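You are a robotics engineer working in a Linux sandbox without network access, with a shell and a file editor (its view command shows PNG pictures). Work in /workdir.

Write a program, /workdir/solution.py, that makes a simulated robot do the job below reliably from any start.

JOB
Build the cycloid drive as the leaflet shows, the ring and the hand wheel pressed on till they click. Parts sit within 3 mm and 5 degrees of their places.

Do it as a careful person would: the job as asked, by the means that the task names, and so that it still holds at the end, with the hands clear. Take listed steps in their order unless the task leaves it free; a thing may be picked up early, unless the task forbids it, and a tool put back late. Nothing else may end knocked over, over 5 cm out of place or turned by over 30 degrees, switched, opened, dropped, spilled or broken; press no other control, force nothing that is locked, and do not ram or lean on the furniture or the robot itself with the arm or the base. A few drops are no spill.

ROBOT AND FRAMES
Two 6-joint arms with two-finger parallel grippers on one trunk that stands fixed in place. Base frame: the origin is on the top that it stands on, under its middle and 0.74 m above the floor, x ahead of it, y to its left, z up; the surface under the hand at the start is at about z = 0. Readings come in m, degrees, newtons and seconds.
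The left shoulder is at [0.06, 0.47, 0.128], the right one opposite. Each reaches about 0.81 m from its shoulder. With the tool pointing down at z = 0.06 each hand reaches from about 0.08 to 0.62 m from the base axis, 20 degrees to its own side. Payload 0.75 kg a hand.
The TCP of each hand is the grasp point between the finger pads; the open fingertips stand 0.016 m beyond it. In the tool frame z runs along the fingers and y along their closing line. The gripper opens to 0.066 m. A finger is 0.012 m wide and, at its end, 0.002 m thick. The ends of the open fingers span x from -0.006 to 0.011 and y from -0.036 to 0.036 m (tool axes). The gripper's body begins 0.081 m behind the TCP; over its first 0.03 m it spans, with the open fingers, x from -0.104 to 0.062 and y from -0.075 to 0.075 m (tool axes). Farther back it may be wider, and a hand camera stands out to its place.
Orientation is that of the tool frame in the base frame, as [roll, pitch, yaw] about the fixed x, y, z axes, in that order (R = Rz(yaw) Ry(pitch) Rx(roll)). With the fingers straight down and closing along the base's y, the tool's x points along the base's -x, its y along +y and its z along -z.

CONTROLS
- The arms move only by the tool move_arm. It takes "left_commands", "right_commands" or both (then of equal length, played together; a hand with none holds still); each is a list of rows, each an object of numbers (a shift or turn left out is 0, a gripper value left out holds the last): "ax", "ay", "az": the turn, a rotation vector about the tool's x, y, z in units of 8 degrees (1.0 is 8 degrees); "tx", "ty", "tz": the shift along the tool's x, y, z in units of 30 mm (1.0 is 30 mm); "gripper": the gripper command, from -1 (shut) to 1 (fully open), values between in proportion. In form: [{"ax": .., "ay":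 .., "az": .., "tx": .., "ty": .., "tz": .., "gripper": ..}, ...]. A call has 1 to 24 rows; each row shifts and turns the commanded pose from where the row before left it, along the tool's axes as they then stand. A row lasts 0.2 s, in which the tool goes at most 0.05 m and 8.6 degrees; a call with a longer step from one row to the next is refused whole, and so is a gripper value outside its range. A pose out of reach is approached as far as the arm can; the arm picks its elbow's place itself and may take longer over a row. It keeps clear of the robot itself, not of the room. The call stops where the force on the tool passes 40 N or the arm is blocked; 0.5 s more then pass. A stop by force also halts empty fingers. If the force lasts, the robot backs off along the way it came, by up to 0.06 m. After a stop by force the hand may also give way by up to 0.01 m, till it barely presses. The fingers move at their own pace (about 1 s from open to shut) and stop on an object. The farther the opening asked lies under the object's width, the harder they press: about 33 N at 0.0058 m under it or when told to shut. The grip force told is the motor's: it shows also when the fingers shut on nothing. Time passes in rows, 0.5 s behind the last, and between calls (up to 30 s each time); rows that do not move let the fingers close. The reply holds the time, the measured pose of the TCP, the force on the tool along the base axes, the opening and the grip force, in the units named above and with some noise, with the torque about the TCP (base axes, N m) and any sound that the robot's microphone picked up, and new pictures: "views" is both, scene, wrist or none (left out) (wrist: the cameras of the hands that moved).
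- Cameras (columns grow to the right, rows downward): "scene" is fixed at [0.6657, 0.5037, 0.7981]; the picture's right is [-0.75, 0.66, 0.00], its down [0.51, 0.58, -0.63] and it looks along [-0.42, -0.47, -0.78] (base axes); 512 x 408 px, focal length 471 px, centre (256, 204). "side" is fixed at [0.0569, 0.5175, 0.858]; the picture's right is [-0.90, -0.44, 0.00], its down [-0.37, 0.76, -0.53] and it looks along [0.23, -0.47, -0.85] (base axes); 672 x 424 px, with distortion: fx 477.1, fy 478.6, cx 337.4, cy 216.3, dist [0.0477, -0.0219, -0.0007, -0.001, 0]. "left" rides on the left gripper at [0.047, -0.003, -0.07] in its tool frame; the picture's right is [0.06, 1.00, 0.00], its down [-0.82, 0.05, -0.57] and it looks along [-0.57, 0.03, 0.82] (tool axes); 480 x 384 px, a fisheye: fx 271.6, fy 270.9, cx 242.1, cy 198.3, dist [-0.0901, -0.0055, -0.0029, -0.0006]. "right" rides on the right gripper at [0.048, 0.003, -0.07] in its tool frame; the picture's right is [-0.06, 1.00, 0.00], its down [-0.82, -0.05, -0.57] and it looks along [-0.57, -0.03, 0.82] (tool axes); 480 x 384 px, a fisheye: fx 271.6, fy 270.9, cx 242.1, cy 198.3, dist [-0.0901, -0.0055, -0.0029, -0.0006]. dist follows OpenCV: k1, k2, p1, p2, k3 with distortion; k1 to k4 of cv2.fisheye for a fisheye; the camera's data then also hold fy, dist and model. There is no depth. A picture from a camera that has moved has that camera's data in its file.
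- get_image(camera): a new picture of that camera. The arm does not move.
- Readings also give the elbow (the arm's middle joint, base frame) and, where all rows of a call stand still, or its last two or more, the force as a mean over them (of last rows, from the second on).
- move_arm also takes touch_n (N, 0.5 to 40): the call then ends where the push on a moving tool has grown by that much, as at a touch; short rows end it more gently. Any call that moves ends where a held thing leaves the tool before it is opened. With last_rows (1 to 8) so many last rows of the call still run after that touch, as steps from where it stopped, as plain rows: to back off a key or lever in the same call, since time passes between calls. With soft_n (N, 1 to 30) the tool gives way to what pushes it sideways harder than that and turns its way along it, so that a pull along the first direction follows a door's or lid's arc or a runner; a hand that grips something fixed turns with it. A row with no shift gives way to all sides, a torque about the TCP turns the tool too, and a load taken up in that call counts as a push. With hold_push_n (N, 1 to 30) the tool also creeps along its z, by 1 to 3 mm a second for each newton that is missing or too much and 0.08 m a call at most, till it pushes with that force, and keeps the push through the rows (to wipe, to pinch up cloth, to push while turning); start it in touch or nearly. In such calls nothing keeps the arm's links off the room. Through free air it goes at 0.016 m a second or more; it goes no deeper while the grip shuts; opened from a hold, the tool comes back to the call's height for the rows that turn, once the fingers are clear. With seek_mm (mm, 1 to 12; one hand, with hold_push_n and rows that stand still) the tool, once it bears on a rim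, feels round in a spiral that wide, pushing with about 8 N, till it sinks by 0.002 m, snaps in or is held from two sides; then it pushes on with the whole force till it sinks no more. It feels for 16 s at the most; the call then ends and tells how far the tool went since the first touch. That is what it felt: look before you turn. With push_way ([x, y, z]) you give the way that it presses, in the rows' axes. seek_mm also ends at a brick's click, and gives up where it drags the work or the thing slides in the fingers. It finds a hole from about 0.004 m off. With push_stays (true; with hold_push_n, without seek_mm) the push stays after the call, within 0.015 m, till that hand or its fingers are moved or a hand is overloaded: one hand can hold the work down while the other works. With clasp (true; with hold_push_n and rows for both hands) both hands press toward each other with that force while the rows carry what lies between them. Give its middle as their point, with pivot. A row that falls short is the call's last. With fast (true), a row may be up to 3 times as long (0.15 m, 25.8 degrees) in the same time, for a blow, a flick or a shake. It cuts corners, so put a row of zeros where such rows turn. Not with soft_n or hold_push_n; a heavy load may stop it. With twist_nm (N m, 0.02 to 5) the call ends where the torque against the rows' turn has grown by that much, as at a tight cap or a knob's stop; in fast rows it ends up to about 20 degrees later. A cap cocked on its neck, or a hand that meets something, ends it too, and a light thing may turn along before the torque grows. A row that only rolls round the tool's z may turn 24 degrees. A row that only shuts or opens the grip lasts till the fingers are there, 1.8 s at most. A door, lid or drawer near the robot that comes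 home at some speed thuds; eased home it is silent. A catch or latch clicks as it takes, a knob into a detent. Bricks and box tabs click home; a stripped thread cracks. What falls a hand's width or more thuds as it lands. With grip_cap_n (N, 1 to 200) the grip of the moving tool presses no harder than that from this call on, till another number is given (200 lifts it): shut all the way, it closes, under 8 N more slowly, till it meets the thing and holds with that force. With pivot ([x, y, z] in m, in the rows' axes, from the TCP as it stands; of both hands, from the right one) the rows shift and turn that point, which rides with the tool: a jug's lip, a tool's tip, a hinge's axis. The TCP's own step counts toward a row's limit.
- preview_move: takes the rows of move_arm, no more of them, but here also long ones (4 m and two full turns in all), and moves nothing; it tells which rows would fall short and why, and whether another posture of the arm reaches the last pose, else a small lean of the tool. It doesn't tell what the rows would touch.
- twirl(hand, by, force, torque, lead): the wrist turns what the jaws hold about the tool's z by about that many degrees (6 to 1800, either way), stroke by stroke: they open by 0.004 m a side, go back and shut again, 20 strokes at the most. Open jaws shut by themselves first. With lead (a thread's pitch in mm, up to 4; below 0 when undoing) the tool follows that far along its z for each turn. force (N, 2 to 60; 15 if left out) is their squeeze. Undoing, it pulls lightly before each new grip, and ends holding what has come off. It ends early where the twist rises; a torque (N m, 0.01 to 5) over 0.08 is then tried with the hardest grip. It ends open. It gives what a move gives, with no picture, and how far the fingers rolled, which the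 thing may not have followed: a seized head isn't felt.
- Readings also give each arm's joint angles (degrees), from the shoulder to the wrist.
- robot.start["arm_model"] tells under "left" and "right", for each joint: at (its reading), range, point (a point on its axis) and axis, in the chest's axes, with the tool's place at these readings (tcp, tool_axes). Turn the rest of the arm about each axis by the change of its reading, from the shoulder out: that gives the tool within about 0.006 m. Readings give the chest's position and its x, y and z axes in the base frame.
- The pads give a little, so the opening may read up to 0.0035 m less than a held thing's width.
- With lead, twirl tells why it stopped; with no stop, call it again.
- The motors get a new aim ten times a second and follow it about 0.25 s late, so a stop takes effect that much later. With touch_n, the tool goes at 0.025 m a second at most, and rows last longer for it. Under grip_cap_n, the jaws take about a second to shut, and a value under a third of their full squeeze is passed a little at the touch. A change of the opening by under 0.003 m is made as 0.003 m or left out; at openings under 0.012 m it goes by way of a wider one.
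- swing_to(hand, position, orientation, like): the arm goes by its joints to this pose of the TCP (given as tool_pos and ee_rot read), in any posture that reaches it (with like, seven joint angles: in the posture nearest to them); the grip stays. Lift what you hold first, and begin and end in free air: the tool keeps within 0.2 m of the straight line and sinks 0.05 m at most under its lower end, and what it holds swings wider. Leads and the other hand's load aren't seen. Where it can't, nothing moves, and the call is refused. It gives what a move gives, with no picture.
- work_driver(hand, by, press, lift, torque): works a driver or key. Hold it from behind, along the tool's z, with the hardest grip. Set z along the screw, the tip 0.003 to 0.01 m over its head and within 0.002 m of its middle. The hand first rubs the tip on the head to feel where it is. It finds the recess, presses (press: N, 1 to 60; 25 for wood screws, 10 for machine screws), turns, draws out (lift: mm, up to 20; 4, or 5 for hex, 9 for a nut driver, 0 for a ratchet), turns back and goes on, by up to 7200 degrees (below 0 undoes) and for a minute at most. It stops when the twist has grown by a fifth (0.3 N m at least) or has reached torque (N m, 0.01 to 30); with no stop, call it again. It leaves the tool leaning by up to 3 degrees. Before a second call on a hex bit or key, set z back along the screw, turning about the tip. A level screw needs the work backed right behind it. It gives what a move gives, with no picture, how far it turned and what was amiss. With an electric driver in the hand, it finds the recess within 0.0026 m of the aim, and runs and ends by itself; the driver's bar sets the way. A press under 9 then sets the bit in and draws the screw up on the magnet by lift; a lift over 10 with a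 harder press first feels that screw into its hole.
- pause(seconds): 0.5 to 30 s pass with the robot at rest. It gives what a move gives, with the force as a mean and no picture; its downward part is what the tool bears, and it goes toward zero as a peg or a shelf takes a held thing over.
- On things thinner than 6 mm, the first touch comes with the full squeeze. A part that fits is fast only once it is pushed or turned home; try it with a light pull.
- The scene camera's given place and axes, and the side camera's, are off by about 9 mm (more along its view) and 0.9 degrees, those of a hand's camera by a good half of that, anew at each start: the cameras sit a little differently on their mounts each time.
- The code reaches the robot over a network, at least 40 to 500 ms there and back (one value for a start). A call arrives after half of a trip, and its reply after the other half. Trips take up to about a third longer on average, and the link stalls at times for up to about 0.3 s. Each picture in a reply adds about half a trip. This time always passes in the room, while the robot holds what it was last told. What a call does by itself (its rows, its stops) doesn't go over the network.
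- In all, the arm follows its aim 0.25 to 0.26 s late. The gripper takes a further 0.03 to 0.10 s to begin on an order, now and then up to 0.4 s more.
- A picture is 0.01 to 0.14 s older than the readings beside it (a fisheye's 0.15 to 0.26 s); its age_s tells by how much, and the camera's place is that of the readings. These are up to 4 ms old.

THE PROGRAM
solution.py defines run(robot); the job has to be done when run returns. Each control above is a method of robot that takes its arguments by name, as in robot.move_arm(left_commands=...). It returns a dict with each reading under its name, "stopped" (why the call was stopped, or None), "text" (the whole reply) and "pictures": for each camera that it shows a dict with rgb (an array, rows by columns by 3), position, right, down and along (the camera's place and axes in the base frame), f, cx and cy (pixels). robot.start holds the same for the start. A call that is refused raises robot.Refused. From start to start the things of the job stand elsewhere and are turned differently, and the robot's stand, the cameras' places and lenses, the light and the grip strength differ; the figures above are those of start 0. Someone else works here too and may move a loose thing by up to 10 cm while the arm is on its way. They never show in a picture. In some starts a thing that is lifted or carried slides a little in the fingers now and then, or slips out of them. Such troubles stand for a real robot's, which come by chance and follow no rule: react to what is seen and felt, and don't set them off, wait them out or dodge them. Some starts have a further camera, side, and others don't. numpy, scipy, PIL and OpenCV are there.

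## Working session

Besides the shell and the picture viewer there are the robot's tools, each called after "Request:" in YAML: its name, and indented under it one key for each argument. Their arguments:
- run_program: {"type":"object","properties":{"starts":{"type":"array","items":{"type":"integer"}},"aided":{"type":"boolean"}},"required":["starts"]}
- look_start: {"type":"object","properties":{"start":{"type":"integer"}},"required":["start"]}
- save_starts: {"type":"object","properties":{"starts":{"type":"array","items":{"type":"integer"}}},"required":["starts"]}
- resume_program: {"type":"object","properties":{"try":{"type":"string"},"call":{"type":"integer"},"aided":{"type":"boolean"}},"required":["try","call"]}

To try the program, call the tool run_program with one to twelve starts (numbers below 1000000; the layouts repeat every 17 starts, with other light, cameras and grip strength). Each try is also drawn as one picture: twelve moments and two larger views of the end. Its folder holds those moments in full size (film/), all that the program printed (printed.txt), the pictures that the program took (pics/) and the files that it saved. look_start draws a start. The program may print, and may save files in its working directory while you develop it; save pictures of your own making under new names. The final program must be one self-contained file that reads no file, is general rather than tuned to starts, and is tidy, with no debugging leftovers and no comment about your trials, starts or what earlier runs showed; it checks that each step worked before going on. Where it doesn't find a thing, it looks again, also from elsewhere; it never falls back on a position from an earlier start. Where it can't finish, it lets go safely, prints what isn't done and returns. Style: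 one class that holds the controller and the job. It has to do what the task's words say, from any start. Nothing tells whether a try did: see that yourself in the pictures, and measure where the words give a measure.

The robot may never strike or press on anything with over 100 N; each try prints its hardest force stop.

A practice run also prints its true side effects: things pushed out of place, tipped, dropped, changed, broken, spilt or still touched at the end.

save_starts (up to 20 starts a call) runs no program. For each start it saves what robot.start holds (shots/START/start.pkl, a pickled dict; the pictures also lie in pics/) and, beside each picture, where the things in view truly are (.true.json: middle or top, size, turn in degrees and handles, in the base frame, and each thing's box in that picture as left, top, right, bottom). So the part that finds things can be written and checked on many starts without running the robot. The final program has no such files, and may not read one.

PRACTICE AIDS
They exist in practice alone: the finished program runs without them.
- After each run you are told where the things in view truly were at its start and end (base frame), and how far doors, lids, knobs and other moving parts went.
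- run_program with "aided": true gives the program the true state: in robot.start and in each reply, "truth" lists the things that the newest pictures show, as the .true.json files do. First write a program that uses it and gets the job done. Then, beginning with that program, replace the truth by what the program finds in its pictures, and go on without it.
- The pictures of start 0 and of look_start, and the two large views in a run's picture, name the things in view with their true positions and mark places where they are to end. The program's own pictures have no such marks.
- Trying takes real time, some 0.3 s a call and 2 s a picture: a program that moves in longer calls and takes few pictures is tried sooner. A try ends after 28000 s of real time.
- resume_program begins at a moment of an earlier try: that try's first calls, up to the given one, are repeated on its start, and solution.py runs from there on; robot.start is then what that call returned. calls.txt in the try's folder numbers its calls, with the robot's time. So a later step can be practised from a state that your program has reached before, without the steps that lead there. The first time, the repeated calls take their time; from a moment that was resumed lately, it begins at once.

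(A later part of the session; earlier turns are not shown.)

```bash
cd /workdir; cat dev/p3_class.py
```

```text
class Trouble(Exception):
    """A step did not work out; the text says how."""


class CycloidBuilder:
    """The controller of both arms and the job."""

    def __init__(self, robot):
        self.robot = robot
        self.arms = []
        for i, hand in enumerate(HANDS):
            start = read_pose(robot.start, hand)
            self.arms.append(Record(
                name=hand, terms=slice(i * ARM_TERMS, (i + 1) * ARM_TERMS), command=start, held=None, parked=False,
                mount=inv(start) @ view_of(robot.start['pictures'][hand]).T, calibrated=False, anchored=False,
                lead=np.zeros((6, 2)), lead_doubt=np.array([np.diag([b / 4, b / 4]) ** 2 for b in DEAD_BAND])))
        self.heard = ''
        self.note(robot.start)
        # The unknowns of the calibration: both arms' terms, then x, y and yaw of each mark.
        self.first_guess = np.zeros(2 * ARM_TERMS)
        self.first_doubt = np.tile(ARM_DOUBT, 2)
        self.terms = self.first_guess.copy()
        self.doubt = np.diag(self.first_doubt ** 2)
        self.sightings = []
        self.leaflet = None
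        self.base = None
        self.loose = []         # parts on the table
        self.rests = []         # the stands from which parts were taken
        self.built = []         # parts on the base, with their poses in its frame

    # ------------------------------------------------------------ calibration

    def tool(self, arm, q=None):
        """The true pose of the tool at these joint readings."""
        q = arm.q if q is None else q
        return chain(arm.name, q + misreading(arm.name, q) @ self.terms[arm.terms][:12])[0]

    def mount(self, arm):
        return arm.mount @ twist(self.terms[arm.terms][12:])

    def aim(self, arm, T):
        """The joint readings at which the tool truly has this pose."""
        q = joints_for(arm.name, T)
        return q - misreading(arm.name, q - self.terms[arm.terms][:6]) @ self.terms[arm.terms][:12]

    def new_mark(self, T, height, level_doubt, yaw_doubt):
        """Adds a thing that stands still near T to the unknowns."""
        mark = Record(terms=slice(len(self.terms), len(self.terms) + 3), height=height)
        place, doubt = [T[0, 3], T[1, 3], yaw_of(T)], np.array([level_doubt, level_doubt, yaw_doubt])
        self.terms, self.first_guess = np.r_[self.terms, place], np.r_[self.first_guess, place]
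        self.first_doubt = np.r_[self.first_doubt, doubt]
        self.doubt = np.pad(self.doubt, (0, 3))
        self.doubt[mark.terms, mark.terms] = np.diag(doubt ** 2)
        return mark

    def expect(self, arm, q, mark):
        """Pose of a mark (None: the tool) in the camera's frame, and how it depends on the unknowns."""
        errors = misreading(arm.name, q)
        q = q + errors @ self.terms[arm.terms][:12]
        tool = chain(arm.name, q)[0]
        camera = tool @ self.mount(arm)
        T = tool if mark is None else flat(*self.terms[mark.terms], mark.height)
        J = np.zeros((6, len(self.terms)))
        own, axes = J[:, arm.terms], camera[:3, :3]
        own[:3, 12:15], own[3:, 15:] = -axes, -axes
        own[:3, 15:] = -np.cross(axes.T, T[:3, 3] - camera[:3, 3]).T
        if mark is not None:
            own[:, :12] = -joint_effects(arm.name, q, T[:3, 3]) @ errors
            J[[0, 1, 5], mark.terms] = np.eye(3)
        return inv(camera) @ T, np.kron(np.eye(2), T[:3, :3].T) @ J

    def learn(self, view, mark, fit, rounds=1, unturned=False):
        """Adds a fit to the sightings; if unturned, without what it says about the thing's yaw."""
        doubt = spread(0.1, 0.1, 0.08, 0.08) if mark is None else UNMODELLED + unturned * spread(0.5, 2, 1, 1000)
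        self.sightings.append((view.arm, view.q, mark, sighting(fit, doubt)))
        if unturned:
            self.sightings[-1][3].T = fit.T @ flat(yaw=self.terms[mark.terms][2] - yaw_of(view.T @ fit.T))
            self.sightings[-1][3].rest *= 0
        self.solve(rounds)
        self.place_view(view)

    def solve(self, rounds):
        """Solves for all unknowns from all sightings, giving little weight to those that disagree."""
        for _ in range(rounds):
            rows, misses = [], []
            for arm, q, mark, seen in self.sightings:
                T, J = self.expect(arm, q, mark)
                miss = seen.root @ untwist(inv(seen.T) @ T) + seen.rest
                weight = 1 / np.sqrt(1 + miss @ miss / 20) if seen.settled else 1
                rows.append(weight * seen.root @ J)
                misses.append(weight * miss)
                seen.settled = True
            J, stiffness = np.vstack(rows), 1 / self.first_doubt ** 2
            self.doubt = np.linalg.inv(J.T @ J + np.diag(stiffness))
            self.terms -= self.doubt @ (J.T @ np.concatenate(misses) + stiffness * (self.terms - self.first_guess))

    def place_view(self, view):
        view.mount = self.mount(view.arm)
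        view.T = self.tool(view.arm, view.q) @ view.mount
        return view

    def calibrate_mount(self, arm):
        """Finds where the camera sits on the hand from the outline of the open fingers."""
        view = self.look(arm)
        edges, guess = finger_edges(view.gap), inv(view.mount)
        shifts = lattice(*[np.arange(-13.5, 14, 1.5) * MM] * 3)
        guess = guess @ pose(shifts[edge_scores(view, edges, guess, shifts, 2.5).argmax()])
        fit = fit_pose(view, lambda T: edges, guess, spread(5, 5, 0.6, 0.6), (10, 6, 4, 3, 2, 2))
        if fit.share > 0.6:
            self.learn(view, None, fit, rounds=3)
        return fit.share > 0.6

    def calibrate(self, arm):
        """Looks at the base from many sides, which shows how the arm's joints are misread."""
        tours = zip(np.linspace(-150, 150, 9), (0, 18, -18) * 3, (0.19, 0.16, 0.22) * 3)
        good = 0
        for roll, side, distance in sorted(tours, key=lambda tour: tour[0] * -np.sign(arm.q[5] + 1e-9)):
            T = self.viewpoint(arm, self.base.T[:3, 3], distance, roll * DEG, side * DEG)
            if T is not None:
                self.travel(arm, T, FULL_GAP)
                good += self.see_base(self.look(arm))
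        if good < 4:
            raise Trouble(f'the {arm.name} camera hardly sees the base')
        arm.calibrated = True

    # ------------------------------------------------------------ moving

    def note(self, reply):
        for arm in self.arms:
            arm.q = joints_for(arm.name, read_pose(reply, arm.name))
            arm.gap, arm.joints = reply[arm.name + '_finger_gap'], reply[arm.name + '_joint angles']
        self.heard += ''.join(line for line in reply.get('text', '').split('\n') if line.startswith('heard'))

    def send(self, arm, rows, **options):
        reply = self.robot.move_arm(**{arm.name + '_commands': rows}, **options)
        self.note(reply)
        if reply['stopped']:
            self.lose_track(arm)
        return reply

    def lose_track(self, arm):
        """After the robot has moved its own aim, counts it from where the arm stands."""
        arm.command, arm.anchored = chain(arm.name, arm.q)[0], False

    def anchor(self, arm):
        """Gives the robot its aim outright, in free air: rows only shift it, and their errors add up."""
        T = chain(arm.name, arm.q + friction(arm.name, arm.q)[:, 0])[0]
        turn = Rotation.from_matrix(T[:3, :3]).as_euler('xyz', degrees=True)
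        try:
            reply = self.robot.swing_to(hand=arm.name, position=T[:3, 3].tolist(), orientation=turn.tolist(),
                                        like=list(arm.joints))
        except self.robot.Refused:
            return
        self.note(reply)
        arm.command, arm.anchored = T, not reply['stopped']

    def drive(self, arm, goals, speed=0.04, gap=None, free=True):
        """Moves through joint goals. The command leads each joint by its friction, then eases off so
        that nothing creeps. What the joints miss in free air corrects the lead."""
        path, ways = [arm.q], []
        for goal in goals:
            poses = [chain(arm.name, q)[0] for q in np.linspace(path[-1], goal, 5)]
            steps = np.array([untwist(inv(A) @ B) for A, B in zip(poses, poses[1:])]).reshape(4, 2, 3)
            count = int((4 * np.linalg.norm(steps, axis=2) / [speed, 7.5 * DEG]).max()) + 1
            shares = np.arange(1, count + 1) / count
            shares = np.r_[shares[:-1], 1 - 0.3 / count, 1] if count > 2 else shares
            change = goal - path[-1]
            path += list(path[-1] + shares[:, None] * change)
            ways += [np.sign(change) * (abs(change) > 0.04 * DEG)] * len(shares)
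        bias, band = np.array([friction(arm.name, q) + arm.lead for q in path[1:]]).transpose(2, 0, 1)
        commands = path[1:] + bias + ways * band
        commands[:-1] += (np.diff(path, axis=0)[:-1] / 0.2 * LAG).clip(-DEG, DEG)
        commands = list(commands)
        commands += [commands[-1], commands[-1], path[-1] + bias[-1]]
        rows = []
        for q in commands:
            start, end = arm.command, chain(arm.name, q)[0]
            step = untwist(inv(start) @ end)
            count = int(max(np.linalg.norm(step[:3]) / 0.048, np.linalg.norm(step[3:]) / (8.4 * DEG))) + 1
            poses = [start @ twist(step * i / count) for i in range(count + 1)]
            rows += [row_between(A, B) for A, B in zip(poses, poses[1:])]
            arm.command = end
        if gap is not None:
            rows[0]['gripper'] = min(2 * gap / FULL_GAP - 1, 1.)
        for i in range(0, len(rows), 24):
            reply = self.send(arm, rows[i:i + 24])
            if reply['stopped']:
                raise Trouble(f'the {arm.name} arm was stopped: {reply["stopped"]}')
        if free and arm.anchored:
            self.adapt_lead(arm, ways[-1], path[-1] - arm.q, np.linalg.norm(path[-1] - path[0]))

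    def adapt_lead(self, arm, ways, misses, travelled):
        for lead, doubt, way, miss, usual in zip(arm.lead, arm.lead_doubt, ways, misses, DEAD_BAND):
            doubt += np.eye(2) * (usual * (0.02 + 0.15 * min(travelled, 1))) ** 2
            if way:
                gain = doubt @ [1, way] / ([1, way] @ doubt @ [1, way] + (DEG * (0.14 + min(travelled, 0.3))) ** 2)
                lead[:] = (lead + gain * miss).clip(-0.6 * usual, 0.6 * usual)
                doubt -= np.outer(gain, [1, way] @ doubt)

    def nearest(self, arm, T, point, height=0.):
        """Joints that bring a point of the tool to its place at pose T, and what it misses now. The heavy
        joints can't make small steps well: where it will do they stay, and the wrist makes up for them."""
        goal = self.aim(arm, T)
        effects = joint_effects(arm.name, joints_for(arm.name, T), carry(T, point))
        miss = effects @ (goal - arm.q)
        for staying in ([0, 1, 2], [0, 2], [0]):
            change = np.zeros(6)
            change[staying] = (arm.q - goal)[staying]
            change[3:] = -np.linalg.solve(effects[[0, 1, 5], 3:], (effects @ change)[[0, 1, 5]])
            left = effects @ change
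            if abs(left[2]) < max(0.8 * height, 0.5 * MM) and np.linalg.norm(left[3:]) < 0.6 * DEG:
                return goal + change, miss
        return goal, miss

    def settle(self, arm, T, point=TIP, level=0.5 * MM, height=1.2 * MM, tries=5):
        """Brings a point of the tool to its place at pose T, as closely as asked."""
        for _ in range(tries):
            goal, miss = self.nearest(arm, T, point, height)
            if np.hypot(*miss[:2]) < level and abs(miss[2]) < height and np.linalg.norm(miss[3:]) < DEG:
                return True
            self.drive(arm, [goal], speed=0.015)
        return False

    def grip(self, arm, gap, force=200):
        self.send(arm, [{'gripper': min(2 * gap / FULL_GAP - 1, 1.)}], grip_cap_n=force)

    def clearance(self, arm, T, gap, spared=()):
        """The least room round the hand and its load at this pose, less a margin for the bulky part."""
        fine = finger_points(gap)
        if arm.held:
            rim = np.c_[round_of(10, arm.held.kind.radius * MM), np.zeros(10)]
            fine = np.vstack([fine, carry(arm.held.in_hand, rim)])
        waist, lean = joints_for(arm.name, T)[:2]
        elbow = SHOULDER[arm.name] + about_z(waist) @ about_y(lean)[:, 2] * UPPER_ARM[2]
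        points = np.vstack([elbow, carry(T, HAND_BULK), carry(T, fine)])
        margin = np.r_[np.full(1 + len(HAND_BULK), 0.012), np.zeros(len(fine))]
        room = np.minimum(np.where(margin > 0, points[:, 2], 1.), ASIDE - abs(points[:, 1]))
        room = np.minimum(room, (np.linalg.norm(points[:, None] - POST[:, :3], axis=2) - POST[:, 3]).min(1))
        if self.leaflet is not None:
            distances = behind_leaflet(carry(inv(self.leaflet), points))
            room = np.min([room, distances.max(1) - 0.004, -distances[:, 1]], 0)
        posts = [(*SHOULDER[hand][:2], 0.068, 0.18) for hand in HANDS]
        posts += [(*thing.T[:2, 3], thing.kind.radius * MM, thing.T[2, 3] + thing.kind.height * MM)
                  for thing in self.loose if not any(thing is other for other in spared)]
        if self.base is not None:
            outside = (abs(carry(inv(self.base.T), points)[:, :2]) - 0.062).max(1)
            tops = [PIN_TOP * MM] + [part.seat[2, 3] + part.kind.height * MM for part in self.built]
            off_base = np.minimum(np.maximum(outside, points[:, 2] - PLATE * MM), np.maximum(
                np.linalg.norm(points[:, :2] - self.base.T[:2, 3], axis=1) - 0.055, points[:, 2] - max(tops)))
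            working = any(self.base is other for other in spared)
            room = np.minimum(room, np.where(working & (margin == 0), 1., off_base))
        posts = np.array(posts)
        beside = np.linalg.norm(points[:, None, :2] - posts[:, :2], axis=2) - posts[:, 2]
        return (np.minimum(room, np.maximum(beside, points[:, 2:] - posts[:, 3]).min(1)) - margin).min()

    def strain(self, arm, T, gap, spared=(), least=0.001):
        """What a pose costs: infinite if it is out of reach or hits something, else the less the roomier."""
        stretch = np.linalg.norm(wrist_of(arm.name, T))
        if stretch > REACH:
            return np.inf
        q = self.aim(arm, T)
        slack = np.minimum(q - JOINT_LOW, JOINT_HIGH - q).min()
        room = self.clearance(arm, T, gap, spared) - least if slack > 0 else 0
        if room <= 0:
            return np.inf
        return (3 * ramp(stretch, REACH - 0.035, REACH) ** 2 + 2 * ramp(-slack, -12 * DEG, 0)
                + 6 * ramp(-room, -0.015, 0) ** 2 + ramp(-room, -0.04, 0))

    def aloft(self, arm, q, height, radius):
        """The joints with the tool at least that high and drawn in to that distance from the shoulder."""
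        T = self.tool(arm, q)
        T[2, 3] = max(T[2, 3], height)
        wrist = wrist_of(arm.name, T)
        radius = min(radius, np.sqrt(max((REACH - 0.005) ** 2 - wrist[2] ** 2, 0.04)))
        T[:2, 3] -= wrist[:2] * max(0, 1 - radius / np.hypot(*wrist[:2]))
        return self.aim(arm, T)

    def travel(self, arm, T, gap=None):
        """Takes the hand through free air to a pose, with the other arm out of the way."""
        for other in self.arms:
            if other is not arm:
                self.park(other)
        arm.parked = False
        self.fly(arm, self.aim(arm, T), gap)

    def fly(self, arm, goal, gap=None):
        def room(q):
            return self.clearance(arm, self.tool(arm, q), max(arm.gap, gap or 0))

        enough = min(room(arm.q), room(goal), 0.02 if arm.calibrated else 0.04) - 0.003
        routes = [[goal]] + [[self.aloft(arm, q, height, radius) for q in (arm.q, goal)] + [goal]
                             for radius, height in product((1, 0.4, 0.3), (0.12, 0.2, 0.3))]
        rooms = []
        for route in routes:
            rooms.append(min(room(q) for a, b in zip([arm.q] + route, route) for q in np.linspace(a, b, 14)))
            if rooms[-1] >= enough:
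                break
        self.drive(arm, routes[int(np.argmax(rooms))], gap=gap)
        self.anchor(arm)

    def station(self, arm, bearing, radius, height, lean):
        """A pose high over the table, at a bearing from straight ahead toward the other arm."""
        yaw = bearing * (1 if arm.name == 'right' else -1)
        return flat(*SHOULDER[arm.name][:2], yaw) @ pose((radius, 0, height), (0, -lean, 0)) @ DOWN

    def park(self, arm):
        if not arm.parked:
            self.fly(arm, self.aim(arm, self.station(arm, 0, 0.24, 0.22, 0)))
            arm.parked = True

    def viewpoint(self, arm, target, distance, roll, side=0.):
        """A safe pose with about this roll of the hand, from which the camera has the target in plain sight."""
        to_target = target - SHOULDER[arm.name]
        sight = self.mount(arm)[:3, 3] + distance * np.array([-0.26, 0, 0.966])
        best, least = None, np.inf
        for lean, turn in product(np.arange(-10, 41, 10) * DEG, (0, -20 * DEG, 20 * DEG)):
            T = (pose(target, (0, 0, np.arctan2(to_target[1], to_target[0]))) @ pose(turn=(side, -lean, 0))
                 @ DOWN @ flat(yaw=roll + turn) @ pose(-sight))
            cost = self.strain(arm, T, FULL_GAP, least=0.01 if arm.calibrated else 0.025) + 2 * abs(lean) + 2 * abs(turn)
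            if cost < least:
                best, least = T, cost
        return best

    # ------------------------------------------------------------ seeing

    def look(self, arm):
        reply = self.send(arm, [{'tx': 0.}], views='wrist')
        view = view_of(reply['pictures'][arm.name])
        view.hand, view.arm, view.q, view.gap = arm.name, arm, arm.q, arm.gap
        return self.place_view(view)

    def outline(self, view, thing):
        """The outline of a thing in a view, less what the parts on the base and in the hand hide."""
        others = []
        if thing is self.base:
            others = [(part.kind.shape, part.seat, True) for part in self.built]
        elif any(thing is part for part in self.built):
            base = inv(view.T) @ self.base.T
            others = [(part.kind.shape, base @ part.seat, False) for part in self.built if part is not thing]
            others.append((BASE.shape, base, False))
        if view.arm.held and view.arm.held is not thing:
            others.append((view.arm.held.kind.shape, inv(view.mount) @ view.arm.held.in_hand, False))
        return outline_in(view, thing.kind.shape, others)

    def measure(self, view, thing):
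        """Refines the pose of a thing that stands where its mark has it. Tells whether it was there."""
        guess, J = self.expect(view.arm, view.q, thing.mark)
        doubt = J @ self.doubt @ J.T + UNMODELLED
        unsure = np.sqrt(np.trace(doubt[:3, :3]) + doubt[5, 5] * (thing.kind.radius * MM) ** 2)
        span = np.clip(2 * unsure * view.f[0] / np.linalg.norm(guess[:3, 3]), 4, 16)
        fit = fit_pose(view, self.outline(view, thing), guess, doubt, np.geomspace(span, 2, 5))
        return self.accept(view, thing, fit, thing.mark)

    def accept(self, view, thing, fit, mark):
        if fit is None or fit.share < 0.6:
            return False
        self.learn(view, mark, fit, rounds=1 if view.arm.calibrated else 4)
        thing.mark, thing.T = mark, turned_like(view.T @ fit.T, thing.T, thing.kind.period)
        return True

    def recognise(self, view, thing, x, y):
        """The best fit of a thing near a place, however it is turned."""
        kind, outline = thing.kind, self.outline(view, thing)
        period = TURN / 4 if kind is BASE else kind.period
        count = int(period * kind.radius / 4.5) + 1
        guess = inv(view.T) @ flat(x, y, yaw_of(thing.T), thing.foot)
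        found = search(view, outline, guess, 12 * MM, (np.arange(count) - count // 2) * period / count)
        found = found[:8 if kind.name == 'cam' else 1]
        if kind is BASE:
            found = [T @ flat(yaw=i * period) for T in found for i in range(4)]
        doubt = spread(4, 1.5, 0.4, 20 if period else 0.1) if view.arm.calibrated else spread(8, 12, 4, 8)
        span = max(4, (3 if view.arm.calibrated else 7) * MM * view.f[0] / np.linalg.norm(guess[:3, 3]))
        fits = [fit_pose(view, outline, T, doubt, np.geomspace(span, 2, 6)) for T in found]
        return max(filter(None, fits), key=lambda fit: fit.share, default=None)

    def candidates(self, view, kind, area, known=()):
        """The loose parts of a kind that a view shows within an area, or where known ones were, best first."""
        places = [row for row in spots(view, kind, area, self.leaflet)[:8] if row[0] > 0.5]
        found = []
        for score, x, y, foot in [(*row, kind.lies * MM) for row in places] + [(1, *t.T[:2, 3], t.foot) for t in known]:
            if (abs(carry(inv(self.base.T), [x, y, 0])[:2]) < 0.062).all():
                continue
            thing = Record(kind=kind, T=flat(x, y), foot=foot, mark=None)
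            fit = self.recognise(view, thing, x, y)
            if fit and fit.share > 0.55:
                thing.T = view.T @ fit.T
                thing.foot = kind.lies * MM * (thing.T[2, 3] > kind.lies * MM / 2)
                found.append(Record(thing=thing, view=view, fit=fit, score=score * fit.share))
        found.sort(key=lambda seen: -seen.fit.share)
        return [seen for i, seen in enumerate(found) if all(apart(seen.thing.T, other.thing.T) > 0.014 for other in found[:i])]

    def restock(self, view, kind, near):
        """Updates the loose parts of a kind round a place from a view. Gives those that it shows."""
        shown = []
        close = [thing for thing in self.loose if thing.kind is kind and apart(thing.T, near) < 0.014]
        for seen in self.candidates(view, kind, near[:2, 3] + [[-0.13], [0.13]], close):
            known = [thing for thing in self.loose if thing.kind is kind and apart(thing.T, seen.thing.T) < 0.014]
            thing = known[0] if known else seen.thing
            if seen.fit.share > (0.6 if known else 0.7):
                thing.foot = seen.thing.foot
                self.accept(view, thing, seen.fit, self.new_mark(seen.thing.T, thing.foot, 0.05, 0.3))
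                self.loose += [] if known else [thing]
                shown.append(thing)
        return shown

    def see_base(self, view, anew=False):
        """Updates the base's pose from a view. Anew: it may have shifted since it was last seen."""
        base = self.base
        if anew:
            base.mark = self.new_mark(base.T, 0., 3 * MM, 2 * DEG)
        if self.measure(view, base):
            return True
        for _, x, y in spots(view, BASE, base.T[:2, 3] + [[-0.13], [0.13]], self.leaflet)[:2]:
            fit = self.recognise(view, base, x, y)
            if fit and fit.share > 0.65:
                return self.accept(view, base, fit, self.new_mark(view.T @ fit.T, 0., 0.05, 0.3))
        return False

    def survey(self, arm):
        """Pictures of the arm's half of the table from high up."""
        views = []
        for bearing, radius, lean in STATIONS:
            self.travel(arm, self.station(arm, bearing * DEG, radius, 0.25, lean * DEG), FULL_GAP)
            views.append(self.look(arm))
        return views

    def find_base(self, views):
        base = Record(kind=BASE, T=flat(), foot=0., mark=None)
        found = [(*row, view) for view in views for row in spots(view, BASE, TABLE, self.leaflet)[:1]]
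        self.base = base
        fits = [(self.recognise(view, base, x, y), view) for _, x, y, view in sorted(found, key=lambda row: -row[0])[:4]]
        fits = sorted((entry for entry in fits if entry[0]), key=lambda entry: -entry[0].good.sum() * entry[0].share)
        for fit, view in fits:
            if self.accept(view, base, fit, self.new_mark(view.T @ fit.T, 0., 0.1, 0.3)):
                return
        self.base = None
        raise Trouble('the base is not in sight')

    def take_stock(self, views):
        """Lists the loose parts that the views show. Those seen by both arms tie the arms' frames together."""
        self.loose = []
        for kind in list(KINDS.values())[1:]:
            groups = []
            for seen in (seen for view in views for seen in self.candidates(self.place_view(view), kind, TABLE)):
                group = next((group for group in groups if apart(group[0].thing.T, seen.thing.T) < 0.02), None)
                groups.append([seen]) if group is None else group.append(seen)
            groups.sort(key=lambda group: -sum(seen.score ** 3 for seen in group))
            for group in groups[:len(self.seats(kind))]:
                group.sort(key=lambda seen: seen.score)
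                thing = group[-1].thing
                mark = self.new_mark(thing.T, thing.foot, 0.05, 0.3)
                for seen in group:
                    if seen.score > 0.7:
                        self.learn(seen.view, mark, seen.fit, rounds=0, unturned=True)
                thing.mark = mark
                self.loose.append(thing)
        self.solve(2)
        for thing in self.loose + [self.base]:
            thing.T = flat(*self.terms[thing.mark.terms], thing.foot)

    def get_ready(self):
        for arm in self.arms:
            self.anchor(arm)
            self.calibrate_mount(arm)
        views = [view for arm in self.arms for view in self.survey(arm)]
        self.leaflet = find_leaflet(views)
        self.find_base(views)
        for arm in self.arms[::-1]:
            self.calibrate(arm)
        self.leaflet = find_leaflet([self.place_view(view) for view in views])
        self.take_stock(views)
```

```bash
cd /workdir; cat dev/p4_job.py
```

```text
    # ------------------------------------------------------------ planning

    def seats(self, kind):
        """The free places for this kind of part, in the base's frame."""
        x, z = np.array(kind.seat) * MM
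        places = [flat(px * MM, py * MM, 0, z) for px, py in PINS] if kind is ROLLER else [flat(x, 0, 0, z)]
        return [seat for seat in places
                if all(part.kind is not kind or apart(part.seat, seat) > 0.01 for part in self.built)]

    def effort(self, arm, kind, T, spared):
        """What it costs to take or leave a part with the tool at T, coming from above."""
        gap = (kind.width + kind.play) * MM
        cost = self.strain(arm, T, gap, spared)
        return cost if cost == np.inf else cost + self.strain(arm, raised(T, 0.048), gap, spared)

    def transfer(self, things, targets, spared=(), leans=LEANS):
        """The cheapest way for one arm to take one of the things, all of a kind, to one of the poses."""
        kind, best = things[0].kind, Record(cost=np.inf)
        yaws = np.array(kind.holds)[:, 3]
        turns = yaws[:, None] - yaws
        misfit = np.where(abs(wrap(turns, kind.period)) < 1e-3, 0, np.inf) if kind.period else 0 * turns
        for lean, arm in product(leans, self.arms):
            extra = (lean / (10 * DEG)) ** 2 + 0.5 * arm.parked
            if extra >= best.cost:
                continue
            grasps = [grasp(hold, lean) for hold in kind.holds]
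            takes = np.array([[self.effort(arm, kind, thing.T @ G, [thing]) for G in grasps] for thing in things])
            if takes.min() == np.inf:
                continue
            puts = np.array([[self.effort(arm, kind, T @ G, [*things, *spared]) for G in grasps] for T in targets])
            total = extra + takes.min(0)[:, None] + puts.min(0) + misfit
            take, put = np.unravel_index(total.argmin(), total.shape)
            if total[take, put] < best.cost:
                best = Record(cost=total[take, put], arm=arm, thing=things[takes[:, take].argmin()], grasp=grasps[take],
                              target=targets[puts[:, put].argmin()])
        return best

    def free_spots(self, kind, spared=()):
        """Bare places on the table between the arms, the roomiest and best reached first."""
        xy = lattice(np.arange(0.1, 0.45, 0.02), np.arange(-0.24, 0.241, 0.02))
        points = np.c_[xy, np.zeros(len(xy))]
        rooms = [np.linalg.norm(xy - thing.T[:2, 3], axis=1) - thing.kind.radius * MM
                 for thing in self.loose + self.rests if not any(thing is other for other in spared)]
        rooms += [np.linalg.norm((abs(carry(inv(self.base.T), points)[:, :2]) - 0.062).clip(0), axis=1),
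                  behind_leaflet(carry(inv(self.leaflet), points)).max(1) - 0.05, np.hypot(*xy.T) - 0.1]
        room = np.min(rooms, 0) - kind.radius * MM
        far = np.max([np.linalg.norm(xy - SHOULDER[hand][:2], axis=1) for hand in HANDS], 0)
        return [xy[i] for i in np.argsort(far.clip(0.53) - room.clip(0, 0.03)) if room[i] > 0.008]

    def ferry(self, things, targets):
        """A first leg to a place on the table from where the part can be taken on to one of the poses."""
        kind, best = things[0].kind, Record(cost=np.inf)
        for count, spot in enumerate(self.free_spots(kind, things)[:30]):
            for yaw in np.arange(3) / 3 * kind.period if kind.period else [0]:
                stop = Record(kind=kind, T=flat(*spot, yaw))
                second = self.transfer([stop], targets, [self.base, *things])
                if second.cost < best.cost:
                    first = self.transfer(things, [stop.T], leans=np.r_[LEANS, STEEP_LEANS])
                    first.cost += second.cost
                    best = min(best, first, key=lambda plan: plan.cost)
            if best.cost < 3 + count:
                break
        return best

    def best_target(self, arm, targets, spared=()):
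        """Of the poses, and those that look the same, the one to which the held part is best brought."""
        kind = arm.held.kind
        turns = np.arange(0, TURN - 1e-6, kind.period or TURN / 36)
        options = [T @ flat(yaw=turn) for T in targets for turn in turns]
        tools = [T @ inv(arm.held.in_hand) for T in options]
        costs = [self.effort(arm, kind, T, spared) + 0.2 * abs(joints_for(arm.name, T)[5] - arm.q[5]) for T in tools]
        return options[np.argmin(costs)] if min(costs) < np.inf else None

    # ------------------------------------------------------------ taking a part

    def pick(self, plan):
        """Takes a part as planned. Tells whether it did; if the part has moved, a new plan is needed."""
        arm, thing, kind = plan.arm, plan.thing, plan.thing.kind
        planned = thing.T
        above = kind.height * MM - carry(plan.grasp, TIP)[2]
        self.travel(arm, raised(planned @ plan.grasp, max(above + 0.03, 0.045)), FULL_GAP)
        if not any(thing is other for other in self.restock(self.look(arm), kind, planned)):
            self.loose = [other for other in self.loose if other is not thing]
            self.look_round(arm, kind, planned)
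            return False
        if abs(wrap(yaw_of(thing.T) - yaw_of(planned))) > 12 * DEG:
            return False
        self.grip(arm, (kind.width + kind.play) * MM)
        if not self.thread(arm, lambda: raised(thing.T @ plan.grasp, above), TIP, kind.aim * MM,
                           lambda: self.measure(self.look(arm), thing)):
            self.rise(arm, 0.04)
            return False
        self.settle(arm, thing.T @ plan.grasp, level=1.2 * MM, height=0.9 * MM, tries=4)
        self.measure(self.look(arm), thing)
        self.grip(arm, 0)
        thing.in_hand = inv(self.tool(arm)) @ thing.T
        thing.in_hand[1, 3] -= carry(thing.in_hand @ plan.grasp, TIP)[1]
        arm.held = thing
        self.loose = [other for other in self.loose if other is not thing]
        if thing.foot:
            self.rests.append(Record(kind=kind, T=thing.T))
        self.check_grip(arm)
        self.check_hold(self.look(arm))
        self.rise(arm, 0.045)
        return True

    def look_round(self, arm, kind, place):
        """Looks from higher up for a part that is not where it was."""
        known = len(self.loose)
        for roll in (0, 90 * DEG, -90 * DEG):
            T = self.viewpoint(arm, place[:3, 3], 0.26, roll)
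            if T is not None and len(self.loose) == known:
                self.travel(arm, T, FULL_GAP)
                self.restock(self.look(arm), kind, place)

    def rise(self, arm, height):
        T = self.tool(arm)
        self.drive(arm, [self.aim(arm, raised(T, share * height)) for share in (0.3, 1)], speed=0.012, free=False)

    def check_grip(self, arm):
        if abs(arm.gap - (arm.held.kind.width - 1) * MM) > 3.5 * MM:
            raise Trouble(f'the {arm.held.kind.name} is not held as it should be')

    def check_hold(self, view):
        """Measures how the part sits between the fingers, where it may have slid. Tells whether it is seen."""
        thing, to_camera = view.arm.held, inv(view.mount)
        outline = outline_in(view, getattr(thing.kind, 'held', thing.kind.shape))
        doubt = spread(0.8, 0.8, 1.5, 2 if thing.kind.period else 0.1)
        fits = [fit_pose(view, outline, to_camera @ thing.in_hand, doubt, (7, 5, 3, 2, 2))]
        if not fits[0] or fits[0].share < 0.75:
            slid = []
            for swing in np.arange(-24, 25, 4) * DEG:
                T = to_camera @ pose(TIP, (0, swing, 0)) @ pose(-TIP) @ thing.in_hand
                shifts = lattice(np.arange(-6, 7) * MM, [0], np.arange(-4, 9) * MM) @ (view.mount @ T)[:3, :3]
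                edges = outline(T)
                if len(edges) >= 14:
                    scores = edge_scores(view, edges, T, shifts, 1.5)
                    slid.append((scores.max(), T @ pose(shifts[scores.argmax()])))
            for _, T in sorted(slid, key=lambda entry: -entry[0])[:3]:
                fits.append(fit_pose(view, outline, T, doubt, (5, 3, 2, 2)))
        fit = max(filter(None, fits), key=lambda fit: fit.share + 0.12 * (fit is fits[0]), default=None)
        return self.accept_hold(view, fit)

    def accept_hold(self, view, fit):
        if fit is None or fit.share < 0.55:
            return False
        view.arm.held.in_hand = view.mount @ fit.T
        return True

    # ------------------------------------------------------------ putting a part down

    def holding(self, arm, T):
        """The tool's pose that has the held part at T."""
        return T @ inv(arm.held.in_hand)

    def lower(self, arm, T, point, push, speed=0.003):
        """Lowers a point of the tool in steps to its place at pose T, or till it bears on something.
        Tells how high over that place it stays."""
        def height():
            return (carry(self.tool(arm), point) - carry(T, point))[2]

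        aim = height()
        while True:
            aim = max(aim - 0.009, -push)
            self.drive(arm, [self.nearest(arm, raised(T, aim), point)[0]], speed, free=False)
            if aim == -push or height() > aim + 0.009:
                return height()

    def thread(self, arm, mouth, point, leeway, watch):
        """Brings a point of the tool down past a tight place, at which mouth() gives the tool's pose.
        Before each try, watch() measures things anew. Tells whether it went in."""
        for count, (x, y) in enumerate(PECKS):
            self.settle(arm, pose((x, y, 0.004)) @ mouth(), point, 2.5 * leeway, 2 * MM)
            if not watch():
                return False
            self.settle(arm, pose((x, y, 0.003)) @ mouth(), point, leeway, 1.5 * MM)
            if any(self.lower(arm, pose((x, y, 0)) @ mouth(), point, push, 0.0011) < -0.002 for push in (0.005, 0.008)):
                return True
            self.rise(arm, 0.005)
            if count % 4 == 3:
                self.anchor(arm)
        return False

    def let_go(self, arm):
        thing = arm.held
        thing.T = self.tool(arm) @ thing.in_hand
        self.grip(arm, (thing.kind.width + 0.6 * thing.kind.play) * MM)
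        arm.held = None
        self.rise(arm, 0.05)
        self.grip(arm, FULL_GAP)
        return thing

    def set_down(self, arm, wish=None):
        """Stands the held part on a bare place of the table, if it can at the pose wished for."""
        kind = arm.held.kind
        yaw = yaw_of(self.tool(arm) @ arm.held.in_hand)
        places = ([] if wish is None else [wish]) + [flat(*spot, yaw) for spot in self.free_spots(kind)]
        T = next((T for T in (self.best_target(arm, [place]) for place in places) if T is not None), None)
        if T is None:
            raise Trouble(f'there is no place to put the {kind.name} down')
        self.travel(arm, self.holding(arm, raised(T, 0.04)))
        self.check_grip(arm)
        self.check_hold(self.look(arm))
        self.settle(arm, self.holding(arm, raised(T, 0.008)), level=2 * MM, height=2 * MM)
        self.lower(arm, self.holding(arm, T), arm.held.in_hand[:3, 3], 0.004)
        thing = self.let_go(arm)
        thing.foot, thing.T = 0., flat(*thing.T[:2, 3], yaw_of(thing.T))
        self.loose.append(thing)

    # ------------------------------------------------------------ putting a part in

    def watch(self, arm, anew=False):
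        """Measures the held part and the base in one picture."""
        view = self.look(arm)
        self.check_grip(arm)
        seen = self.check_hold(view)
        if not self.see_base(view, anew):
            raise Trouble('the base is not where it was')
        return seen

    def insert(self, arm):
        """Takes the held part to a free seat and leaves it there."""
        kind = arm.held.kind
        top = max([PIN_TOP * MM] + [part.seat[2, 3] + part.kind.height * MM for part in self.built])
        for _ in range(4):
            base = self.base.T
            target = self.best_target(arm, [base @ seat for seat in self.seats(kind)], [self.base])
            if target is None:
                raise Trouble(f'the {kind.name} can\'t reach its seat as it is held')
            seat, tool = inv(base) @ target, self.holding(arm, target)
            self.travel(arm, raised(tool, top + 0.012 - seat[2, 3]))
            self.watch(arm, anew=True)
            change = inv(tool) @ self.holding(arm, self.base.T @ seat)
            if np.linalg.norm(change[:3, 3]) < 0.008 and np.linalg.norm(untwist(change)[3:]) < 6 * DEG:
                break
        gentle = self.gentle and kind in (FLANGE, WHEEL)
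        for height, shift, leeway in kind.gates[:1] if gentle else kind.gates:
            gate = pose((shift * MM, 0, height * MM - seat[2, 3])) @ seat
            if not self.thread(arm, lambda: self.holding(arm, self.base.T @ gate), arm.held.in_hand[:3, 3], leeway * MM,
                               lambda: self.watch(arm) or True):
                raise Trouble(f'the {kind.name} does not go on')
        if not gentle:
            self.lower(arm, self.holding(arm, self.base.T @ seat), arm.held.in_hand[:3, 3], 0.003)
        clicked = kind is WHEEL and not gentle and self.press(arm)
        part = self.let_go(arm)
        part.seat, part.clicked = seat, clicked
        self.built.append(part)
        return part

    def inspect(self, view, part, doubt=None):
        """The pose in the base's frame of a part on it, or None if the view doesn't show it at its seat."""
        base = inv(view.T) @ self.base.T
        doubt = spread(0.8, 1, 0.7, 6 if part.kind.period else 0.1) if doubt is None else doubt
        fit = fit_pose(view, self.outline(view, part), base @ part.seat, doubt, (6, 4, 3, 2, 2))
        return inv(base) @ fit.T if fit and fit.share > 0.45 else None

    def press(self, arm):
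        """Pushes straight down, harder and harder, till something clicks. Tells whether it did."""
        self.heard = ''
        for force in (6, 11, 16, 21, 26, 31):
            levers = joint_effects(arm.name, arm.q, carry(chain(arm.name, arm.q)[0], TIP))[2]
            self.drive(arm, [arm.q - force * levers / STIFFNESS], speed=0.004, free=False)
            self.send(arm, [{'tx': 0.}])
            clicked = 'snap' in self.heard or 'click' in self.heard
            if clicked:
                break
        self.drive(arm, [arm.q], free=False)
        return clicked

    def reach_over_base(self, kind, holds, gap):
        """Brings the open fingers of the better placed arm to one of the holds, given in the base's frame."""
        def cost(option):
            arm, lean, hold = option
            return (lean / (5 * DEG)) ** 2 + arm.parked + self.effort(arm, kind, self.base.T @ grasp(hold, lean), [self.base])

        best = min(product(self.arms, LEANS, holds), key=cost)
        if cost(best) == np.inf:
            raise Trouble(f'the {kind.name} on the base is out of reach')
        arm, G = best[0], grasp(best[2], best[1])
        self.travel(arm, raised(self.base.T @ G, 0.04), gap)
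        if not self.see_base(self.look(arm), anew=True):
            raise Trouble('the base is not where it was')
        self.settle(arm, raised(self.base.T @ G, 0.014), level=MM, height=2.5 * MM)
        self.settle(arm, self.base.T @ G, level=0.8 * MM, height=0.9 * MM)
        return arm

    def press_ring(self, ring):
        """The ring has to be pressed evenly, so the fingers spread in its bore and bear on both sides of it."""
        arm = self.reach_over_base(RING, holds((0, 0, 29.5), 6, 30 * DEG), 0.057)
        self.grip(arm, FULL_GAP)
        ring.clicked = self.press(arm)
        self.grip(arm, 0.056)
        self.rise(arm, 0.05)
        self.grip(arm, FULL_GAP)
        self.review(arm, ring)

    def press_wheel(self, wheel):
        arm = self.reach_over_base(WHEEL, holds((0, 0, 64), 12), 0.014)
        self.lower(arm, raised(self.tool(arm), -0.005), TIP, 0.002)
        wheel.clicked = self.press(arm)
        self.rise(arm, 0.05)
        self.grip(arm, FULL_GAP)
        self.review(arm, wheel)

    def cam_turn(self, cam):
        """By how much the cam is turned from its place, as seen from several sides."""
        turns = []
        for yaw in np.arange(4) * TURN / 4:
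            options = [(arm, self.base.T @ grasp((8 * np.cos(yaw), 8 * np.sin(yaw), 62, yaw), lean), lean)
                       for arm in self.arms for lean in LEANS]
            costs = [self.strain(arm, T, FULL_GAP) + 9 * arm.parked + 5 * abs(lean) for arm, T, lean in options]
            if min(costs) < 9:
                arm, T, _ = options[np.argmin(costs)]
                self.travel(arm, T, FULL_GAP)
                view = self.look(arm)
                self.see_base(view, anew=not turns)
                seen = self.inspect(view, cam, spread(0.4, 0.2, 0.12, 20))
                if seen is not None:
                    turns.append(yaw_of(seen))
        return np.median(turns) if turns else 0.

    def true_cam(self):
        """The bearing and the disc turn the light cam as they go on, so it is turned back by its shaft."""
        cam = next(part for part in self.built if part.kind is CAM)
        for _ in range(3):
            turn = self.cam_turn(cam)
            if abs(turn) < 1.5 * DEG:
                return
            arm = self.reach_over_base(CAM, holds((0, 0, 40), 12), 0.024)
            self.grip(arm, 0)
            axis = self.tool(arm) @ pose(TIP)
            axis = flat(*axis[:2, 3])
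            self.drive(arm, [self.nearest(arm, axis @ flat(yaw=-turn) @ inv(axis) @ self.tool(arm), TIP, 2 * MM)[0]], free=False)
            self.grip(arm, 0.024)
            self.rise(arm, 0.025)

    def review(self, arm, part):
        view = self.look(arm)
        self.see_base(view, anew=True)
        self.inspect(view, part)

    # ------------------------------------------------------------ the job

    def add_part(self, kind):
        """Does the next thing that brings a part of this kind nearer to its seat."""
        things = [thing for thing in self.loose if thing.kind is kind]
        if not things:
            self.take_stock([view for arm in self.arms for view in self.survey(arm)])
            return
        targets = [self.base.T @ seat for seat in self.seats(kind)]
        plan = direct = self.transfer(things, targets, [self.base])
        if direct.cost > 8:
            plan = min(direct, self.ferry(things, targets), key=lambda way: way.cost + 4 * (way is not direct))
        if plan.cost == np.inf:
            raise Trouble(f'the {kind.name} is out of reach')
        if not self.pick(plan):
            return
        if plan is not direct:
            self.set_down(plan.arm, plan.target)
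            return
        part = self.insert(plan.arm)
        self.review(plan.arm, part)
        if kind is RING:
            self.press_ring(part)
        if kind is DISC:
            self.true_cam()
        if kind is WHEEL and not part.clicked:
            self.press_wheel(part)

    def recover(self):
        """Frees the hands after a step went wrong."""
        for arm in self.arms:
            if arm.parked:
                continue
            if arm.held and abs(arm.gap - (arm.held.kind.width - 1) * MM) > 3.5 * MM:
                arm.held = None
            self.rise(arm, 0.05)
            self.anchor(arm)
            if arm.held:
                self.set_down(arm)
            self.grip(arm, FULL_GAP)

    def build(self):
        self.get_ready()
        for kind in list(KINDS.values())[1:]:
            patience = 8 + 3 * len(self.seats(kind))
            while self.seats(kind):
                patience -= 1
                if patience < 0:
                    raise Trouble(f'the {kind.name} could not be put in')
                try:
                    self.add_part(kind)
                except Trouble as trouble:
                    print(f'Trying again, as {trouble}.')
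                    patience -= 2
                    self.recover()
        for arm in self.arms:
            self.park(arm)
```

```bash
cd /workdir; cat dev/hooks.py dev/full.py dev/build.py; cat dev/lg.sh; cat dev/sf.py; cat dev/mv.py
```

```text
# ================= dev only
import pickle, time, traceback, base64, zlib
np.set_printoptions(precision=2, suppress=True, linewidth=200)
NAMES={'drive base':'base','roller':'roller','eccentric cam':'cam','cam bearing':'bearing','lobed disc':'disc','output flange':'flange','pin ring':'ring','hand wheel':'wheel'}
LOG=open('log.txt','w'); VIEWS=[]; FITS=[]; MOVES=[]
def log(*a): print(*a,file=LOG,flush=True)
def show(T): return '%s yaw %.1f tilt %.1f'%((T[:3,3]*1e3).round(1),yaw_of(T)/DEG,tilt_of(T)/DEG)
_fit=fit_pose
def fit_pose(view,outline,guess,cov,spans):
    f=_fit(view,outline,guess,cov,spans)
    if f is not None: f.guess=guess; f.cov=cov
    return f
class Counting:
    def __init__(s,robot): s.robot=robot; s.start=robot.start; s.Refused=robot.Refused; s.n=0; s.truth={}; s.t=0
    def __getattr__(s,name):
        def call(**kw):
            s.n+=1; r=getattr(s.robot,name)(**kw); s.t=r.get('time_s',s.t); s.last=r
            if r.get('truth'): s.truth=r['truth']
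            if r.get('stopped'): log('  STOPPED',s.n,r['stopped'])
            for l in r['text'].split('\n'):
                if l and not l.startswith(('time_s','left_','right_','chest ','truth')) and 'joints allow' not in l: log('  TEXT',s.n,l[:240])
            return r
        return call
class Dev(CycloidBuilder):
    def __init__(s,robot):
        if STATE: s.robot=Counting(robot); s.heard=''; s.rests=[]
        else: super().__init__(Counting(robot))
        s.t0=time.time()
    def say(s,*a): log('[%d %.0fs]'%(s.robot.n,s.robot.t),*a)
    def true(s,name,T=None):
        c=[t for t in s.robot.truth if NAMES.get(t['name'])==name]
        if not c: return ''
        t=min(c,key=lambda t:0 if T is None else np.linalg.norm(np.array(t['centre'][:2])-T[:2,3]))
        return 'TRUE %s yaw %s tilt %s'%(np.array([*t['centre'][:2],t['foot_top_z'][0]])*1e3,t['yaw'],t['tilt'])
    def look(s,arm):
        v=super().look(arm); v.id=len(VIEWS); s.last_view=v
        VIEWS.append(dict(rgb=cv2.imencode('.png',v.rgb.astype(np.uint8))[1],f=v.f,c=v.c,dist=v.dist,hand=v.hand,q=v.q,gap=v.gap,T=v.T,mount=v.mount,call=s.robot.n,truth=s.robot.truth))
        return v
    def record(s,view,thing,fit,tag):
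        if fit is None: s.say('  fit',tag,thing.kind.name,'v%d'%view.id,None); return
        FITS.append(dict(view=view.id,name=thing.kind.name,tag=tag,T=fit.T,edges=fit.edges.astype(np.float32),good=fit.good,guess=fit.guess,cov=fit.cov))
        s.say('  fit#%d'%(len(FITS)-1),tag,thing.kind.name,'v%d'%view.id,'%.2f/%d'%(fit.share,len(fit.good)),'d',untwist(inv(fit.guess)@fit.T)/np.repeat([MM,DEG],3),show(view.T@fit.T),s.true(thing.kind.name,view.T@fit.T))
    def accept(s,view,thing,fit,mark):
        s.record(view,thing,fit,'acc'); return super().accept(view,thing,fit,mark)
    def drive(s,arm,goals,*a,**k):
        q0=arm.q; lead=arm.lead.copy()
        try: return super().drive(arm,goals,*a,**k)
        finally: MOVES.append((s.robot.n,arm.name,q0,goals[-1],arm.q,lead+friction(arm.name,goals[-1]),k.get('free',True),s.robot.last[arm.name+'_force'],s.robot.last[arm.name+'_wrist_torque']))
    def settle(s,arm,T,point=TIP,*a,**k):
        n=s.robot.n; ok=super().settle(arm,T,point,*a,**k)
        s.say('  settle',ok,s.robot.n-n,(carry(s.tool(arm),point)-carry(T,point))*1e3,untwist(s.tool(arm)@inv(T))[3:]/DEG); return ok
    def accept_hold(s,view,fit):
        s.record(view,view.arm.held,fit,'held'); return super().accept_hold(view,fit)
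    def inspect(s,view,part,*b):
        global fit_pose
        old=fit_pose; got=[]
        def fit_pose(*a): got.append(old(*a)); return got[-1]
        try: T=super().inspect(view,part,*b)
        finally: fit_pose=old
        s.record(view,part,got[-1],'insp'); s.say('INSPECT',part.kind.name,None if T is None else show(inv(part.seat)@T)); return T
    def pick(s,plan):
        s.say('PICK',plan.thing.kind.name,plan.arm.name,'cost %.1f'%plan.cost,show(plan.thing.T),'lean %.0f'%(180-tilt_of(plan.grasp)/DEG),'to',(plan.target[:3,3]*1e3).round())
        ok=super().pick(plan); s.say('picked',ok,plan.arm.gap); return ok
    def lower(s,arm,T,point,push,*a):
        h=super().lower(arm,T,point,push,*a)
        if arm.held and arm.held.kind in (FLANGE,WHEEL): s.peek(arm)
        s.say('  lower %s push %.0f:'%(arm.held.kind.name if arm.held else 'hand',push*1e3),about_z(arm.q[0]).T@(carry(s.tool(arm),point)-carry(T,point))*1e3,'F',s.robot.last[arm.name+'_force'],s.true('cam') if arm.held and arm.held.kind in (FLANGE,WHEEL) else ''); return h
    def peek(s,arm): s.robot.get_image(camera=arm.name)
    def cam_turn(s,cam):
        t=super().cam_turn(cam); s.say('CAMTURN %.1f'%(t/DEG),s.true('cam'),s.true('base')); return t
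    def take_stock(s,views):
        super().take_stock(views); s.report(); s.checkpoint()
    def report(s):
        for a in s.arms: s.say(a.name,'off',s.terms[a.terms][:6]/DEG,'sag',s.terms[a.terms][6:12]/DEG,'mount',s.terms[a.terms][12:]/np.repeat([MM,DEG],3),'lead',(a.lead/DEG).T.ravel())
        s.say('leaflet',show(s.leaflet),'base',show(s.base.T))
        s.say('loose',' '.join('%s(%.0f,%.0f,%.0f)'%(t.kind.name,*t.T[:3,3]*1e3) for t in s.loose))
    def checkpoint(s):
        things=[s.base]+s.loose+s.rests+s.built+[a.held for a in s.arms if a.held]
        for t in things: t.kind=t.kind.name
        pickle.dump({k:v for k,v in vars(s).items() if k not in('robot','heard','views','t0','last_view') and not callable(v)},open('state_%d.pkl'%s.robot.n,'wb'))
        for t in things: t.kind=KINDS[t.kind]
        s.say('CHECKPOINT')
    def restore(s,blob):
        vars(s).update(pickle.loads(zlib.decompress(base64.b64decode(blob))))
        for t in [s.base]+s.loose+s.rests+s.built+[a.held for a in s.arms if a.held]: t.kind=KINDS[t.kind]
        s.note(s.robot.start)
def run(robot):
    d=Dev(robot)
    try:
        if STATE: d.restore(STATE)
        experiment(d)
    except Exception: log(traceback.format_exc()); print(traceback.format_exc()[-600:])
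    finally:
        pickle.dump((VIEWS,FITS,MOVES),open('dev.pkl','wb')); print('calls',d.robot.n,'t',d.robot.t,'real',round(time.time()-d.t0),'cpu',round(time.process_time()))
def _review(s,arm,part):
    CycloidBuilder.review(s,arm,part)
    s.say('DONE',part.kind.name,getattr(part,'clicked',''),s.true(part.kind.name,s.base.T@part.seat),'cam',s.true('cam'),'base',s.true('base'))
    s.checkpoint()
Dev.review=_review
def _recover(s):
    s.say('TROUBLE',traceback.format_exc()[-500:]); CycloidBuilder.recover(s)
Dev.recover=_recover
def experiment(d):
    if STATE: d.get_ready=lambda:None
    d.gentle=True
    d.build(); d.report()
import sys,zlib,base64,glob
src=''.join(open(f).read() for f in sorted(glob.glob('/workdir/dev/p[0-9]_*.py')))
if len(sys.argv)>1:
    state=base64.b64encode(zlib.compress(open(sys.argv[2],'rb').read())).decode() if len(sys.argv)>2 else ''
    src+=open('/workdir/dev/hooks.py').read()+f'STATE={state!r}\n'+open(sys.argv[1]).read()
compile(src,'solution.py','exec'); open('/workdir/solution.py','w').write(src); print(len(src.split('\n')),'lines')
#!/bin/bash
# lg.sh run from_call to_call [grep -v pattern]
awk -v a=$2 -v b=$3 '/^\[/{n=substr($1,2)+0} n>=a&&n<=b' /workdir/runs/$1*/log.txt | grep -vE "${4:-^$}" | sed -E 's/  +/ /g; s/\[ /[/g; s/ yaw / y/g; s/ tilt / t/g; s/ [0-9]+s\]/]/' | cut -c1-${5:-170}
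# show fits: run, filter expression on (i,f), scale, size, cols [, raw]
import sys; sys.path.insert(0,'dev')
from lib import *
V,F,M=load(sys.argv[1]); sc=float(sys.argv[3]); size=int(sys.argv[4]); ims=[]
for i,f in enumerate(F):
    if eval(sys.argv[2],dict(i=i,**f)):
        v=mkview(V[f['view']]); im=paint(v,None if len(sys.argv)>6 else f['edges'].astype(float),f['T'],f['good'],sc)
        im=crop(im,v,f['T'],sc,size,KINDS[f['name']].height*MM/2) if size else im
        im=cv2.rotate(im,cv2.ROTATE_180); cv2.putText(im,f"{i} {f['tag']} {f['good'].mean():.2f}",(3,14),0,.45,(0,255,255),1); ims.append(im)
sheet(ims,int(sys.argv[5]))
import sys; sys.path.insert(0,'dev')
from lib import *
np.set_printoptions(precision=2,suppress=True,linewidth=200,formatter={'float':lambda x:'%5.2f'%x})
V,F,M=load(sys.argv[1])
for n,h,q0,g,q1,lead,free,f,t in M:
    if int(sys.argv[2])<=n<=int(sys.argv[3]):
        way=np.sign(g-q0)*(abs(g-q0)>1e-5)
        print(n,h[0],'ask',np.clip((g-q0)/DEG,-9,9),'err',(q1-g)/DEG,'bias',lead[:5,0]/DEG,'band',lead[:5,1]/DEG)
```

```bash
cd /workdir; python3 dev/build.py dev/full.py; df -h . | tail -1; du -sh runs
```

```text
1639 lines
/dev/vda        252G  3.2G   79G   4% /
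911M	runs
```

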